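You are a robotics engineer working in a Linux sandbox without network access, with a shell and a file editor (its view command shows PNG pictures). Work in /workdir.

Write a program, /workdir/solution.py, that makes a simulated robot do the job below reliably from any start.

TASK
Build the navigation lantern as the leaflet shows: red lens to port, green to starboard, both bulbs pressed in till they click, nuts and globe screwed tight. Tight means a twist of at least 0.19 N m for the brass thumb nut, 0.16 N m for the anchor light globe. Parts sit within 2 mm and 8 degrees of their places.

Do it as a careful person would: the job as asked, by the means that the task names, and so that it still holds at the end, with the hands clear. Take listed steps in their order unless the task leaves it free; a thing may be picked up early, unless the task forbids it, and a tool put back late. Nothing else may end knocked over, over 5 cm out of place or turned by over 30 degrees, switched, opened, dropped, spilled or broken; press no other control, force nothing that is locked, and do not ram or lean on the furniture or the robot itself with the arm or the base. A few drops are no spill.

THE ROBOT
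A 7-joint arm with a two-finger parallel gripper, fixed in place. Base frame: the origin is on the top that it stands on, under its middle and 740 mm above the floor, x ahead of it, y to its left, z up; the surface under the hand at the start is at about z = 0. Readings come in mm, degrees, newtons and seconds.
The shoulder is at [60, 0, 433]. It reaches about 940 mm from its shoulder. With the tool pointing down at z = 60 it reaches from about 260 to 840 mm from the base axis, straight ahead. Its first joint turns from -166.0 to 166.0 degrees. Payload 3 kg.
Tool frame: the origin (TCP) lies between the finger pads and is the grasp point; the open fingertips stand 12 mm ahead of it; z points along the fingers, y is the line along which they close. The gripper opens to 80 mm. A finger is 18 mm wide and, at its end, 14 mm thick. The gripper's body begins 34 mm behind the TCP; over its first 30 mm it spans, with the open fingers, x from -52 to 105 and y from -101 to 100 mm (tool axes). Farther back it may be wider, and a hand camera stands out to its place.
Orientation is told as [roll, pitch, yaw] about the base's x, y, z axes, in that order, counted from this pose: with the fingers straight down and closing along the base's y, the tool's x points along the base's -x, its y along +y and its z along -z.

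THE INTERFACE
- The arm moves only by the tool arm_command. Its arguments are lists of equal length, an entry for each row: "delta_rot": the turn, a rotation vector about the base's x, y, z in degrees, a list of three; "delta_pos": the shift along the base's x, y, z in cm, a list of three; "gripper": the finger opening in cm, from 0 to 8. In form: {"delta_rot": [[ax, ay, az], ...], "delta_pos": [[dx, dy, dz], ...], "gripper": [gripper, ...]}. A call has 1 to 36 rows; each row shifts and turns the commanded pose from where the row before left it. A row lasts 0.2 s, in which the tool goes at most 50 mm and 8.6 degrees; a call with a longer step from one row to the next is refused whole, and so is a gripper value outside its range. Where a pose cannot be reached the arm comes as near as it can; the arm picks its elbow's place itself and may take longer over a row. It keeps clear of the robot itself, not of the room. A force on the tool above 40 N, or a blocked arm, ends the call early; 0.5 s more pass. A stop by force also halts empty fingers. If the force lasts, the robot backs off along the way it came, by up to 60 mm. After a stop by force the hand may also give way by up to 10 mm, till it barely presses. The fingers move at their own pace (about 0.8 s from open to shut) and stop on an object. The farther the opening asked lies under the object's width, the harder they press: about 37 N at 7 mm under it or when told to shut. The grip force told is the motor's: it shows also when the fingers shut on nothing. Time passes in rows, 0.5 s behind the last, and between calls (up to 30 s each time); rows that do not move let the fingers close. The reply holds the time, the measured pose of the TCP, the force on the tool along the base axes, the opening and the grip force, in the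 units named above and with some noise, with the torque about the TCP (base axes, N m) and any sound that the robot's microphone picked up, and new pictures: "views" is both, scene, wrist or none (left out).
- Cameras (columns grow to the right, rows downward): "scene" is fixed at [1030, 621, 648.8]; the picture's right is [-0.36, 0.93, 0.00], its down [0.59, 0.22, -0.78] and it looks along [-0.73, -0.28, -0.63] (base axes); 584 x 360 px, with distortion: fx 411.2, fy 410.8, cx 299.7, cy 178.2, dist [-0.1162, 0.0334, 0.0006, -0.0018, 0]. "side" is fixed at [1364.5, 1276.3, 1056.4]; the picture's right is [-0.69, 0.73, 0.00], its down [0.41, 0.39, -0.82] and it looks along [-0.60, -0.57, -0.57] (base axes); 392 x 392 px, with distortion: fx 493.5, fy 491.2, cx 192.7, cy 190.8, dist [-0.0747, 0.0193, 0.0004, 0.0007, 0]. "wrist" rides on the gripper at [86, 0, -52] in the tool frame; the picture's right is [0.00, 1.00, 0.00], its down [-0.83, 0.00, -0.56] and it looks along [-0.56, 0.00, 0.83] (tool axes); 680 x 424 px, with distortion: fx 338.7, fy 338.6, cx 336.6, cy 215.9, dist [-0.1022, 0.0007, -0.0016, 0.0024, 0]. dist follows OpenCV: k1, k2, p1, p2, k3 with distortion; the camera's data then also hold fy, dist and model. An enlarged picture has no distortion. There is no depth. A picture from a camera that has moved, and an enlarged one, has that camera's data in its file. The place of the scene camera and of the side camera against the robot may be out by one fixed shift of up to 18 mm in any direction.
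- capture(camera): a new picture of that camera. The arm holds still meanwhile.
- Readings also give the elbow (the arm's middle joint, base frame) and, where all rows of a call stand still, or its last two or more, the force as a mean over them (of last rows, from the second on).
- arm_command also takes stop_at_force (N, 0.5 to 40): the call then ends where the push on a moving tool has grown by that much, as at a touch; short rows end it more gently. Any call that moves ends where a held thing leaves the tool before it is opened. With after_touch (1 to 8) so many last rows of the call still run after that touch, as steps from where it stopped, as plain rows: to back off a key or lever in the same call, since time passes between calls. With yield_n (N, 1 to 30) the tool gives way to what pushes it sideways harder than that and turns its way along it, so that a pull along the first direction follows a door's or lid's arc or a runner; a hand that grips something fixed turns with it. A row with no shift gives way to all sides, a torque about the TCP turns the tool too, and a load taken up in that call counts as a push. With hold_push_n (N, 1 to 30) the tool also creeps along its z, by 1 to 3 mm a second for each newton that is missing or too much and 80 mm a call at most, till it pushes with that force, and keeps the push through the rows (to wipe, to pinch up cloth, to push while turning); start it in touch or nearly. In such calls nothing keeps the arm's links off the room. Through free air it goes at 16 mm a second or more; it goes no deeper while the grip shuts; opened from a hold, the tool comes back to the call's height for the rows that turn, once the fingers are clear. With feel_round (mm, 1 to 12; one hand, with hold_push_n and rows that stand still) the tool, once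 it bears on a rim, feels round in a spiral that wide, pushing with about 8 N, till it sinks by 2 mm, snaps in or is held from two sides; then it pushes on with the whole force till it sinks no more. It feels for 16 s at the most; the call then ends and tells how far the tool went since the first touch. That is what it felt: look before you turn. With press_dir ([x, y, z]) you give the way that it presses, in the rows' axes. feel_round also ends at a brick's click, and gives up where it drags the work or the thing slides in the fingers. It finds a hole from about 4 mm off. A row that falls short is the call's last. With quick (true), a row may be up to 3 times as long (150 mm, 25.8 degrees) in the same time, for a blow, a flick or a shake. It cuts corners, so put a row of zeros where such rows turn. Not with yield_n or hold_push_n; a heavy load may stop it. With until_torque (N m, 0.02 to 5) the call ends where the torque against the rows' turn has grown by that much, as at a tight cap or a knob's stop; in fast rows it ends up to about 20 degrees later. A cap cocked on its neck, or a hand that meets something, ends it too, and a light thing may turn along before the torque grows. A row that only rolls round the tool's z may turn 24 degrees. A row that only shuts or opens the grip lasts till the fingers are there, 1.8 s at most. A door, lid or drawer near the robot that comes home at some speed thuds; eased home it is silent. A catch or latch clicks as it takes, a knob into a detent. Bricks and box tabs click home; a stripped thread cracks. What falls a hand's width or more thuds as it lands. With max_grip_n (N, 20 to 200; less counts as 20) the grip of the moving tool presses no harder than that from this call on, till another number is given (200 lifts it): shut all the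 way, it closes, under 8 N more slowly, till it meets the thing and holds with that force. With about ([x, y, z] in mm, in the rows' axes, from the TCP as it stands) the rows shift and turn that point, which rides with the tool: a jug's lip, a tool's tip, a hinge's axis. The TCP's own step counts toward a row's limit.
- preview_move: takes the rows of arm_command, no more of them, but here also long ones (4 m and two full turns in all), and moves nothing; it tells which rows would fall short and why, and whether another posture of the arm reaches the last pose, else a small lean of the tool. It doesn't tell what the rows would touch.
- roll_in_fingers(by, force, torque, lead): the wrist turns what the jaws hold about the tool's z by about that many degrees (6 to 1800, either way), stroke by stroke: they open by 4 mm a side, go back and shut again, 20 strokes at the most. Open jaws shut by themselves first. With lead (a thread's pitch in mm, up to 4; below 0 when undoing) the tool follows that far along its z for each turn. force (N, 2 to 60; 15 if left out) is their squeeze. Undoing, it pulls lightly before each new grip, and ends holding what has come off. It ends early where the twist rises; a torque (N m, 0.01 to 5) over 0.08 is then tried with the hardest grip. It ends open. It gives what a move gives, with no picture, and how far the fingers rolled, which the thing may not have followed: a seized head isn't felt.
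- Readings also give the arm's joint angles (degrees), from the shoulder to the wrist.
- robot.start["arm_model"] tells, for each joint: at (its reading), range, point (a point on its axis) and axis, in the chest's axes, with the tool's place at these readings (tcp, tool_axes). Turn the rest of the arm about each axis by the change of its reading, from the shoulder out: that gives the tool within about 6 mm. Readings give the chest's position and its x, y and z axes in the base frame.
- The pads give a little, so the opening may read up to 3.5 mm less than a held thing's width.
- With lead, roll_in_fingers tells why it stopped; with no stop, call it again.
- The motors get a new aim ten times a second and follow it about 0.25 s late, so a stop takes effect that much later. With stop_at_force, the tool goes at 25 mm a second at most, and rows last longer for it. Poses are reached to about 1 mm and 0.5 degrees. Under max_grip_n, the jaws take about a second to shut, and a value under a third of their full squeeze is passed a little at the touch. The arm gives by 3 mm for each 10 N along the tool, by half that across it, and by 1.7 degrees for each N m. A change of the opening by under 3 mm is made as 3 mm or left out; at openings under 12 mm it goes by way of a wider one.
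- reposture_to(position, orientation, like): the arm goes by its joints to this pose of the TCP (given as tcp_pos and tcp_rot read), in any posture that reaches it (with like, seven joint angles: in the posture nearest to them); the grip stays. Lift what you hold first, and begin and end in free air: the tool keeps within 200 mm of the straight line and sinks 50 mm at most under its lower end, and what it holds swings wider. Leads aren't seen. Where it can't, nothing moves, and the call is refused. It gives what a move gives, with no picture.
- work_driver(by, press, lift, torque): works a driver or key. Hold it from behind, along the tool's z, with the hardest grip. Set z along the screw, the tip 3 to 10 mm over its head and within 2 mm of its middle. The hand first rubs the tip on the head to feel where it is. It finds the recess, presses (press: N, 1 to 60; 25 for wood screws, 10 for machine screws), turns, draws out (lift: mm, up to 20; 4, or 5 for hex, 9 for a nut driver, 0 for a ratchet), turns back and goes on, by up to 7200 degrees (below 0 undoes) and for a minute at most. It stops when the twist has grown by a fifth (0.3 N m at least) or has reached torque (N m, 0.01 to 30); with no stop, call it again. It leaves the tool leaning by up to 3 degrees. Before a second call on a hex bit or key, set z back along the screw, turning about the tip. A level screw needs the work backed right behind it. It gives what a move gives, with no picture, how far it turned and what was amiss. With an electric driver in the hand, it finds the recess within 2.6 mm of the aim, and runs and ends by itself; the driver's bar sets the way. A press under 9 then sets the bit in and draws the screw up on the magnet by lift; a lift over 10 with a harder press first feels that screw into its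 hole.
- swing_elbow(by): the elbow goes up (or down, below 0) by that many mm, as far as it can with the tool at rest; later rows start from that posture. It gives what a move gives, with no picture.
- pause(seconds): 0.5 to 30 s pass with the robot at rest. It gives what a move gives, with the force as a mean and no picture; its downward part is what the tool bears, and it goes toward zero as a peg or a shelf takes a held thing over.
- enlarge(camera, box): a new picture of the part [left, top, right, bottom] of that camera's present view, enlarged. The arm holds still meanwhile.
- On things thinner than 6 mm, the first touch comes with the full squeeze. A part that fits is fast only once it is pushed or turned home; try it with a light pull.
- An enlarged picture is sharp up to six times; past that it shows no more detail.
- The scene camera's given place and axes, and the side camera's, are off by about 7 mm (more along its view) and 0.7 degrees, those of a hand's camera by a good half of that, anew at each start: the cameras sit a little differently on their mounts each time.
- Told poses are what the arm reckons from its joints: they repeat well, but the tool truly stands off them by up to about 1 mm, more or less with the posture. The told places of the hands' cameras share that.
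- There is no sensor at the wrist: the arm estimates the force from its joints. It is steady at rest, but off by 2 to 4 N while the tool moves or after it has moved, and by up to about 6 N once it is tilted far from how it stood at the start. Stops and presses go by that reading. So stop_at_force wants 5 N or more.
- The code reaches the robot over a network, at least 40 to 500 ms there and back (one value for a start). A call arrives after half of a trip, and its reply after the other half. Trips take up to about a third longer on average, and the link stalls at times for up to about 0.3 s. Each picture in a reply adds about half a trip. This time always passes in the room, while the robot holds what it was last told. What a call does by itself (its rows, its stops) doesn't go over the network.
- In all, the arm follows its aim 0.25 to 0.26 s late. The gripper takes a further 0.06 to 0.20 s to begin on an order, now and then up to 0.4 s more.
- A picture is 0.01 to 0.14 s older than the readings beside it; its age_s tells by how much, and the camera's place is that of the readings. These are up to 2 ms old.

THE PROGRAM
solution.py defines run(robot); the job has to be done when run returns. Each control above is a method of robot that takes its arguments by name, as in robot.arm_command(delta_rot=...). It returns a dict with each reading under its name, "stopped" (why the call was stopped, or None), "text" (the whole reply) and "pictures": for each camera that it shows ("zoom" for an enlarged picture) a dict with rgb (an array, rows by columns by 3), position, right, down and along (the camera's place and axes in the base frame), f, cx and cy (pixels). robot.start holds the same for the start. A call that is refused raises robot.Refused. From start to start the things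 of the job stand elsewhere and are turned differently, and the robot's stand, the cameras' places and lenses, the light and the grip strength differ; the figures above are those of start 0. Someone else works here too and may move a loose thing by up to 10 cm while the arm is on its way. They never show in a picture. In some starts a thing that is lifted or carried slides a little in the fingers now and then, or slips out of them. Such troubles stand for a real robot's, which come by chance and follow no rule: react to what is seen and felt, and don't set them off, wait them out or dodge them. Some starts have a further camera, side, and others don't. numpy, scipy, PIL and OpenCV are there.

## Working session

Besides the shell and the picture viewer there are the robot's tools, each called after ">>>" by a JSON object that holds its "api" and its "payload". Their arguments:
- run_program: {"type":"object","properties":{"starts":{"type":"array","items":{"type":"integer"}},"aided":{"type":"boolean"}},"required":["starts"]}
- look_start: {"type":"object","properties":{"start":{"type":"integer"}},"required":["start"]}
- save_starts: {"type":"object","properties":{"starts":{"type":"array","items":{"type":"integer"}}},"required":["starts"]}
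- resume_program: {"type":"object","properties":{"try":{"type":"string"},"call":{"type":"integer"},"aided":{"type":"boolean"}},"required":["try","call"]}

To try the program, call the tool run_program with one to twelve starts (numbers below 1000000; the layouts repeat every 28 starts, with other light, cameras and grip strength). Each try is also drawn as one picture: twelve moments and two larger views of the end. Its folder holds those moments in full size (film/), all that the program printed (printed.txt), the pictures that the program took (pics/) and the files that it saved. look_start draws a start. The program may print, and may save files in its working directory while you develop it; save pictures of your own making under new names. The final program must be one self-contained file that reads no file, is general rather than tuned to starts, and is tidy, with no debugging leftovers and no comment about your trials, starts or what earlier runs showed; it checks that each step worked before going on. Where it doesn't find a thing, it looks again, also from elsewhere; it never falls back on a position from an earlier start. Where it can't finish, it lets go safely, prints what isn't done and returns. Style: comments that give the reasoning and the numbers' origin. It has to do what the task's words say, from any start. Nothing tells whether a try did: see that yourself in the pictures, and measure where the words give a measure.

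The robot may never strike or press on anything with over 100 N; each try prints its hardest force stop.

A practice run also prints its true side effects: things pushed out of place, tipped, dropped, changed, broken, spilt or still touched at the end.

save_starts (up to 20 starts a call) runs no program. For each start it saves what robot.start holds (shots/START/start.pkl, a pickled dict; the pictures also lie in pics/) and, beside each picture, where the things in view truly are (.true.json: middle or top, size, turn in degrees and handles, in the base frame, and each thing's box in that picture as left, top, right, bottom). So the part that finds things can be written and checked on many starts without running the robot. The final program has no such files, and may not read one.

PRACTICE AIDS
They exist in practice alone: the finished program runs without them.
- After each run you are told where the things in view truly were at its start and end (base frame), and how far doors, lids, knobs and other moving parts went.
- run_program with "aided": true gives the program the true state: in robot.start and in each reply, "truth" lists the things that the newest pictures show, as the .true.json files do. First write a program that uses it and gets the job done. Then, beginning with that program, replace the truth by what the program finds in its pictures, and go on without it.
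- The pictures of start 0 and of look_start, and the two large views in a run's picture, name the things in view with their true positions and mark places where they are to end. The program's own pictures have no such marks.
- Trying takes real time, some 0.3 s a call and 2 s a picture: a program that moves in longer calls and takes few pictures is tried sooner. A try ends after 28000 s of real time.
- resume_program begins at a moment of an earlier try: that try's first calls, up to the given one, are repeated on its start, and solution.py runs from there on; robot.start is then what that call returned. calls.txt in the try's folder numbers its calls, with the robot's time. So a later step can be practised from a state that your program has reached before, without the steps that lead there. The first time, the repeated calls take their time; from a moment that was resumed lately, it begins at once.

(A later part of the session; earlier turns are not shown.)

View /workdir/tmp/m.png

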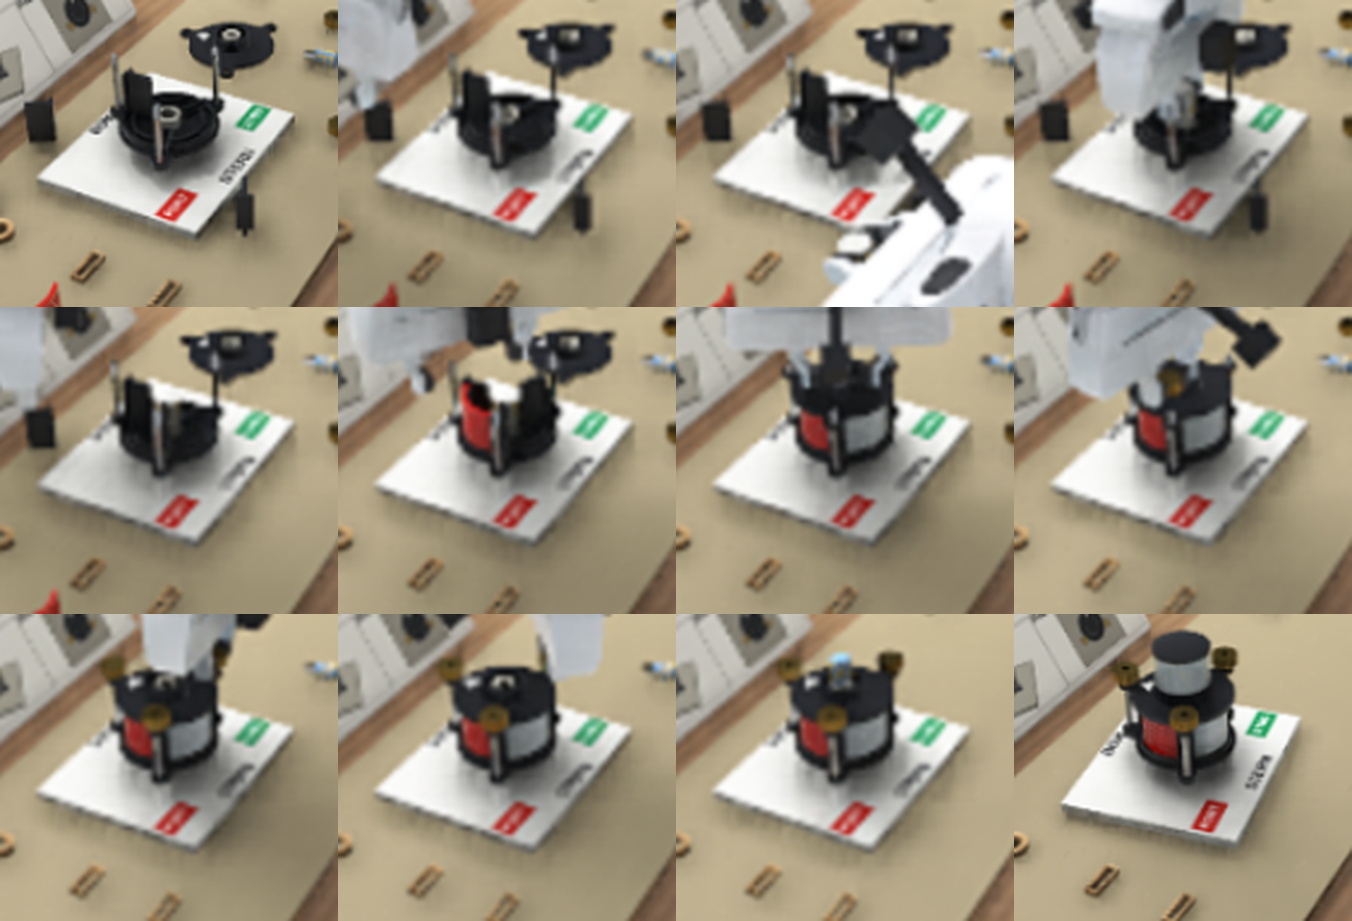

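```bash
cd /workdir; awk '$2>1185' runs/046_start113/calls.txt | awk '{printf "%s:%s:%s  ", $1,$2,$4} END{print ""}' | fold -w 200; ls runs/046_start113/pics | tail -32 | grep png | tr '\n' ' '; for s in 111 112 113 114 115 116 117 118 119 120 121 122; do echo -n "$s: "; grep -c roll_in runs/046_start$s/calls.txt; done; cat tmp/mont.py
```

```text
704:1185.2:reposture_to  705:1186.4:arm_command  706:1187.5:pause  707:1187.6:enlarge  708:1190.7:arm_command  709:1194.5:arm_command  710:1196.6:arm_command  711:1198.0:arm_command  712:1199.2:pause 
 713:1199.2:enlarge  714:1201.3:arm_command  715:1202.8:reposture_to  716:1203.6:arm_command  717:1204.7:pause  718:1204.8:enlarge  719:1208.4:arm_command  720:1209.9:arm_command  721:1211.4:arm_comma
nd  722:1212.6:reposture_to  723:1213.8:arm_command  724:1214.9:pause  725:1215.0:enlarge  726:1219.1:reposture_to  727:1220.2:pause  728:1220.3:enlarge  729:1224.1:arm_command  730:1227.7:arm_command
  731:1229.7:arm_command  732:1231.1:arm_command  733:1232.2:pause  734:1232.3:enlarge  735:1233.2:arm_command  736:1235.2:reposture_to  737:1236.3:pause  738:1236.4:enlarge  739:1238.3:pause  740:123
8.4:enlarge  741:1239.4:arm_command  742:1242.0:arm_command  743:1244.2:arm_command  744:1261.4:arm_command  745:1278.2:arm_command  746:1295.0:arm_command  747:1296.1:pause  748:1296.2:enlarge  749:1
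298.6:arm_command  750:1301.2:arm_command  751:1302.2:pause  752:1302.3:enlarge  753:1304.2:pause  754:1304.3:enlarge  755:1306.7:arm_command  756:1308.9:arm_command  757:1310.0:pause  758:1310.1:enla
rge  759:1311.4:arm_command  760:1312.2:arm_command  761:1313.2:arm_command  762:1315.2:arm_command  763:1316.7:reposture_to  764:1317.8:arm_command  765:1318.9:pause  766:1319.0:enlarge  767:1320.2:a
rm_command  768:1322.8:arm_command  769:1384.6:roll_in_fingers  770:1397.0:roll_in_fingers  771:1398.1:arm_command  772:1399.6:reposture_to  773:1400.6:arm_command  774:1401.7:pause  775:1401.8:enlarg
e  776:1404.7:arm_command  
752_zoom.png 759_zoom.png 764_zoom.png 771_zoom.png 776_zoom.png 783_zoom.png 786_zoom.png 792_zoom.png 796_zoom.png 798_zoom.png 807_zoom.png 811_zoom.png 813_zoom.png 817_zoom.png 825_zoom.png 835_zoom.png 111: 2
112: 2
113: 2
114: 2
115: 2
116: 2
117: 2
118: 2
119: 2
120: 2
121: 2
122: 2
import cv2,numpy as np,sys,glob
# mont.py cols run:call ...
n=int(sys.argv[1]); ims=[]
for a in sys.argv[2:]:
    run,calls=a.split(':')
    for c in calls.split(','):
        f=sorted(glob.glob('/workdir/runs/*%s/o%04d_*'%(run,int(c))))[-1]
        im=cv2.resize(cv2.imread(f),(510,318),interpolation=cv2.INTER_AREA) if n>2 else cv2.resize(cv2.imread(f),(680,424)); cv2.putText(im,run[-2:]+':'+c,(4,14),0,0.45,(255,0,255),1); ims.append(im)
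while len(ims)%n: ims.append(0*ims[0])
cv2.imwrite('/workdir/tmp/m.png',np.vstack([np.hstack(ims[i:i+n]) for i in range(0,len(ims),n)]))
```

```bash
cd /workdir; python - <<'E'
import cv2,numpy as np
names='783 786 792 796 798 807 811 813 817 825 835'.split(); ims=[]
for n in names:
    im=cv2.imread(f'/workdir/runs/046_start113/pics/{n}_zoom.png'); h,w=im.shape[:2]; k=min(400/w,260/h)
    t=np.zeros((260,400,3),np.uint8); r=cv2.resize(im,(int(w*k),int(h*k)),interpolation=cv2.INTER_AREA); t[:r.shape[0],:r.shape[1]]=r
    cv2.putText(t,n,(4,16),0,0.55,(255,0,255),2); ims.append(t)
ims.append(0*ims[0])
cv2.imwrite('/workdir/tmp/m.png',np.vstack([np.hstack(ims[i:i+4]) for i in range(0,12,4)]))
E
```

```text
(no output)
```

View /workdir/tmp/m.png

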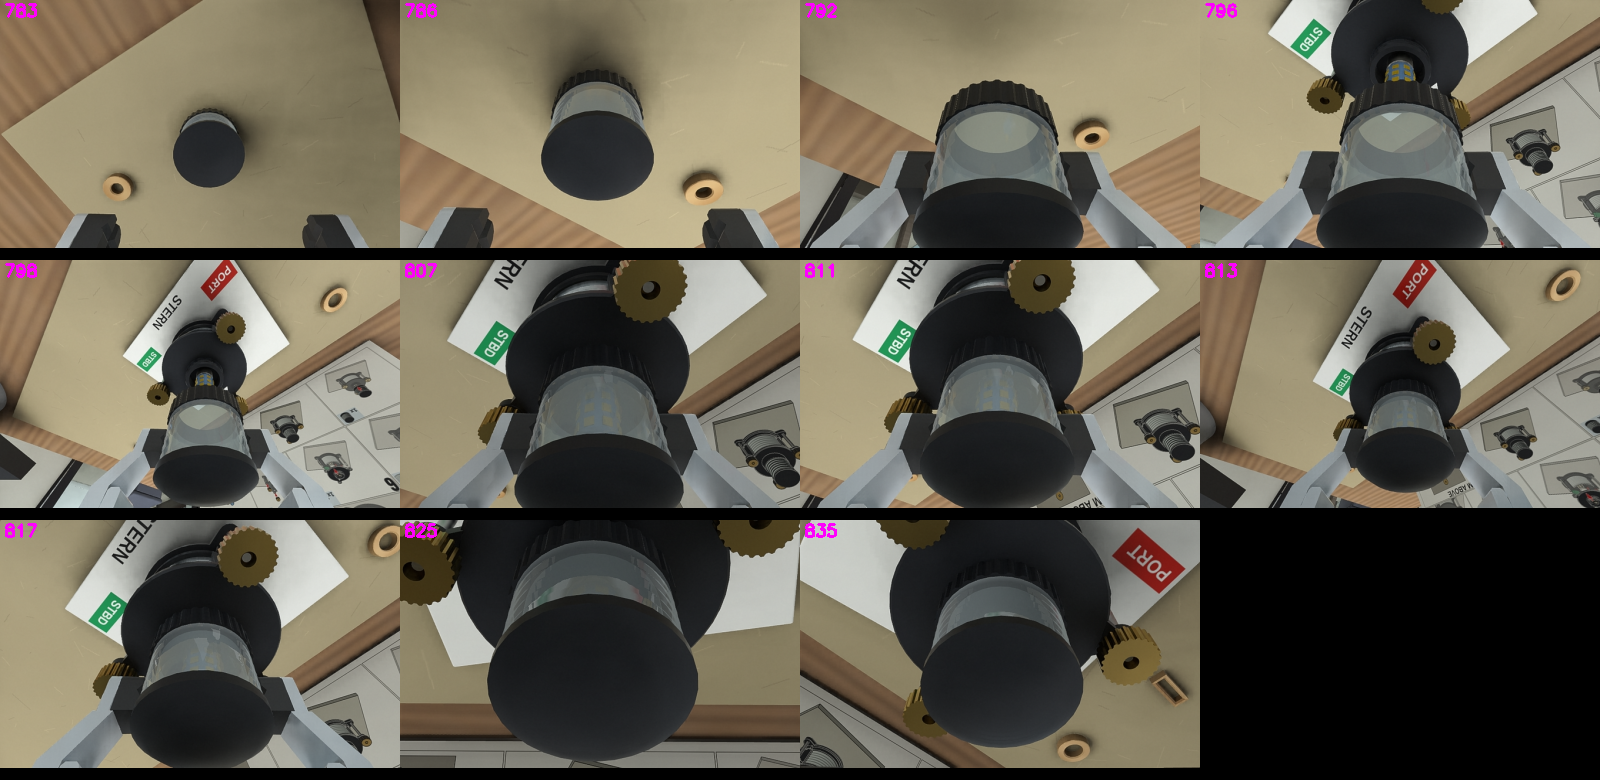

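```bash
cd /workdir; python - <<'E'
import cv2,numpy as np,glob
ims=[]
for s in range(111,123):
    im=cv2.imread(sorted(glob.glob(f'/workdir/runs/046_start{s}/film/*.png'))[-1]); im=cv2.resize(im,(512,320),interpolation=cv2.INTER_AREA)
    cv2.putText(im,str(s),(4,18),0,0.6,(255,0,255),2); ims.append(im)
cv2.imwrite('/workdir/tmp/m.png',np.vstack([np.hstack(ims[i:i+3]) for i in range(0,12,3)]))
E
for s in $(seq 111 122); do echo "$s slips $(grep -c 'left the tool' runs/046_start$s/printed.txt) missed $(grep -c 'did not shut' runs/046_start$s/printed.txt) done $(grep -c '^Done' runs/046_start$s/printed.txt) notdone $(grep -c '^Not done' runs/046_start$s/printed.txt)"; done; md5sum solution.py tmp/final_v15.py
```

```text
111 slips 1 missed 0 done 19 notdone 0
112 slips 2 missed 0 done 19 notdone 0
113 slips 0 missed 1 done 19 notdone 0
114 slips 1 missed 0 done 19 notdone 0
115 slips 2 missed 0 done 19 notdone 0
116 slips 0 missed 0 done 19 notdone 0
117 slips 2 missed 0 done 19 notdone 0
118 slips 0 missed 0 done 19 notdone 0
119 slips 0 missed 0 done 19 notdone 0
120 slips 0 missed 0 done 19 notdone 0
121 slips 2 missed 1 done 19 notdone 0
122 slips 0 missed 0 done 19 notdone 0
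ef53a9b697b30a97e27c1c990aba1456  solution.py
ef53a9b697b30a97e27c1c990aba1456  tmp/final_v15.py
```

View /workdir/tmp/m.png

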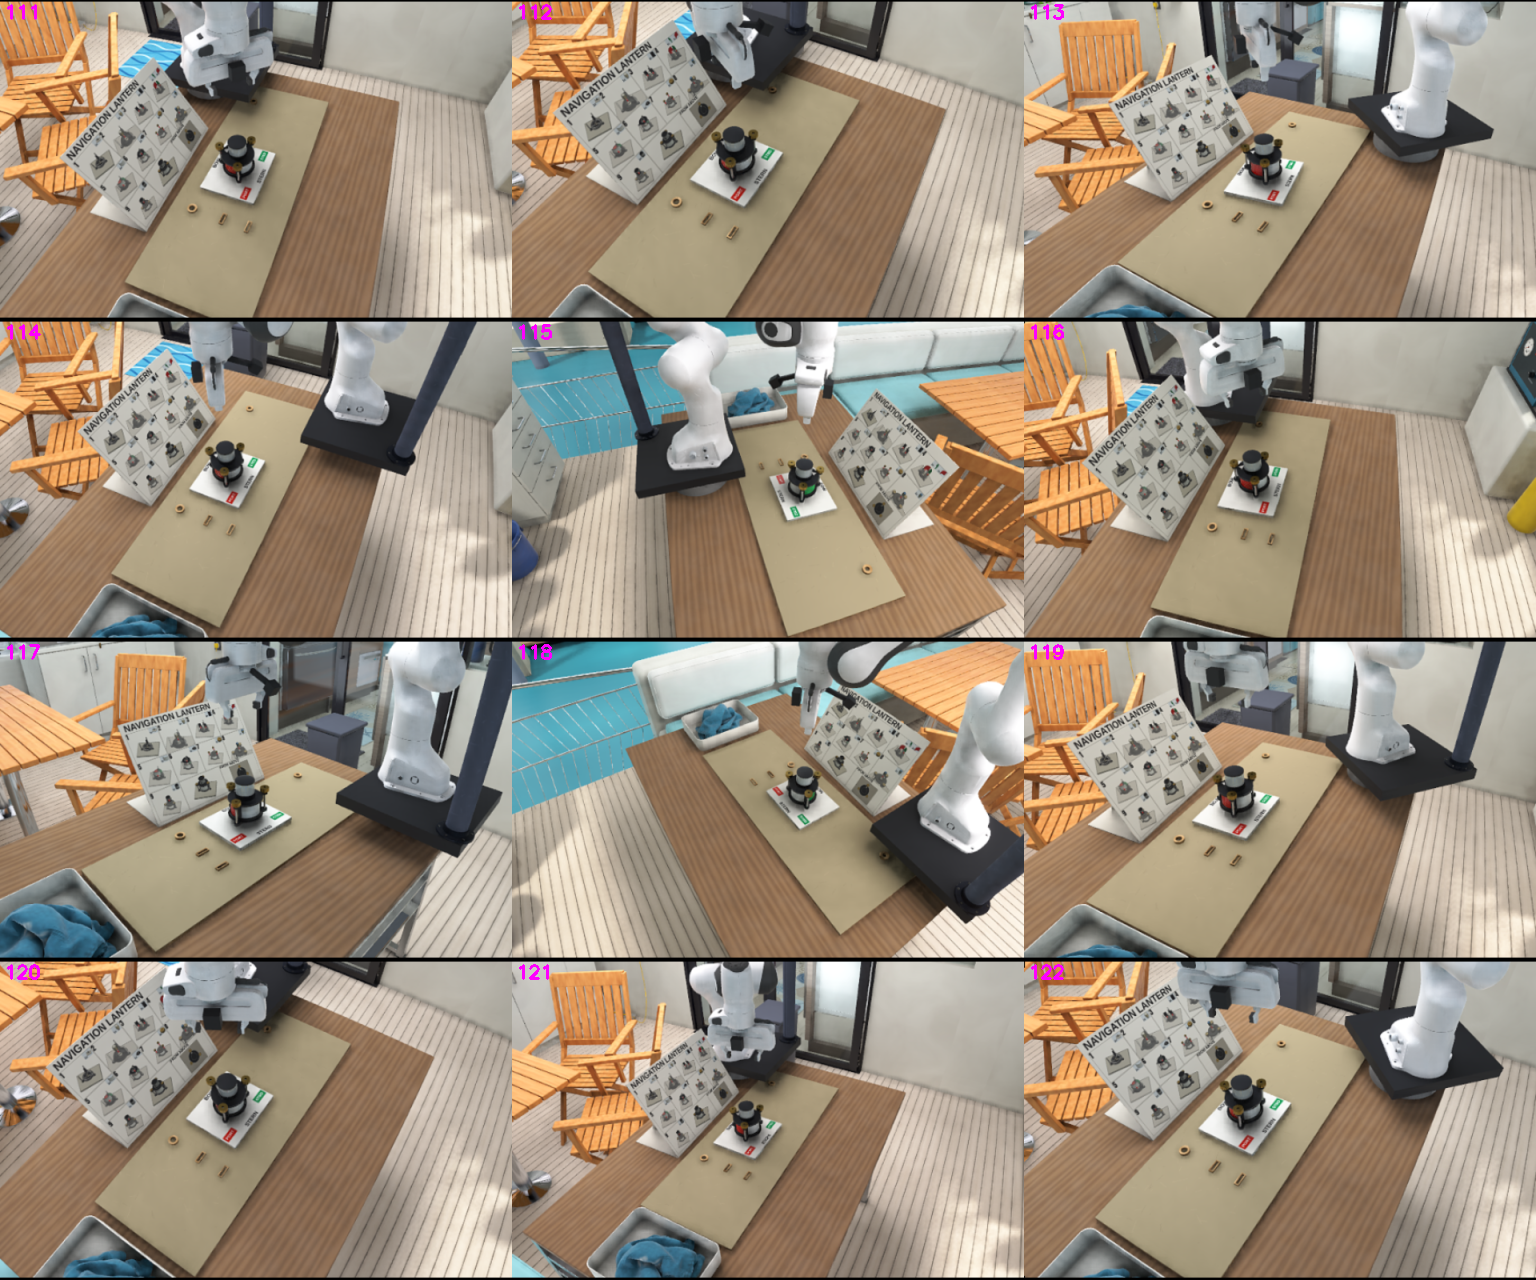

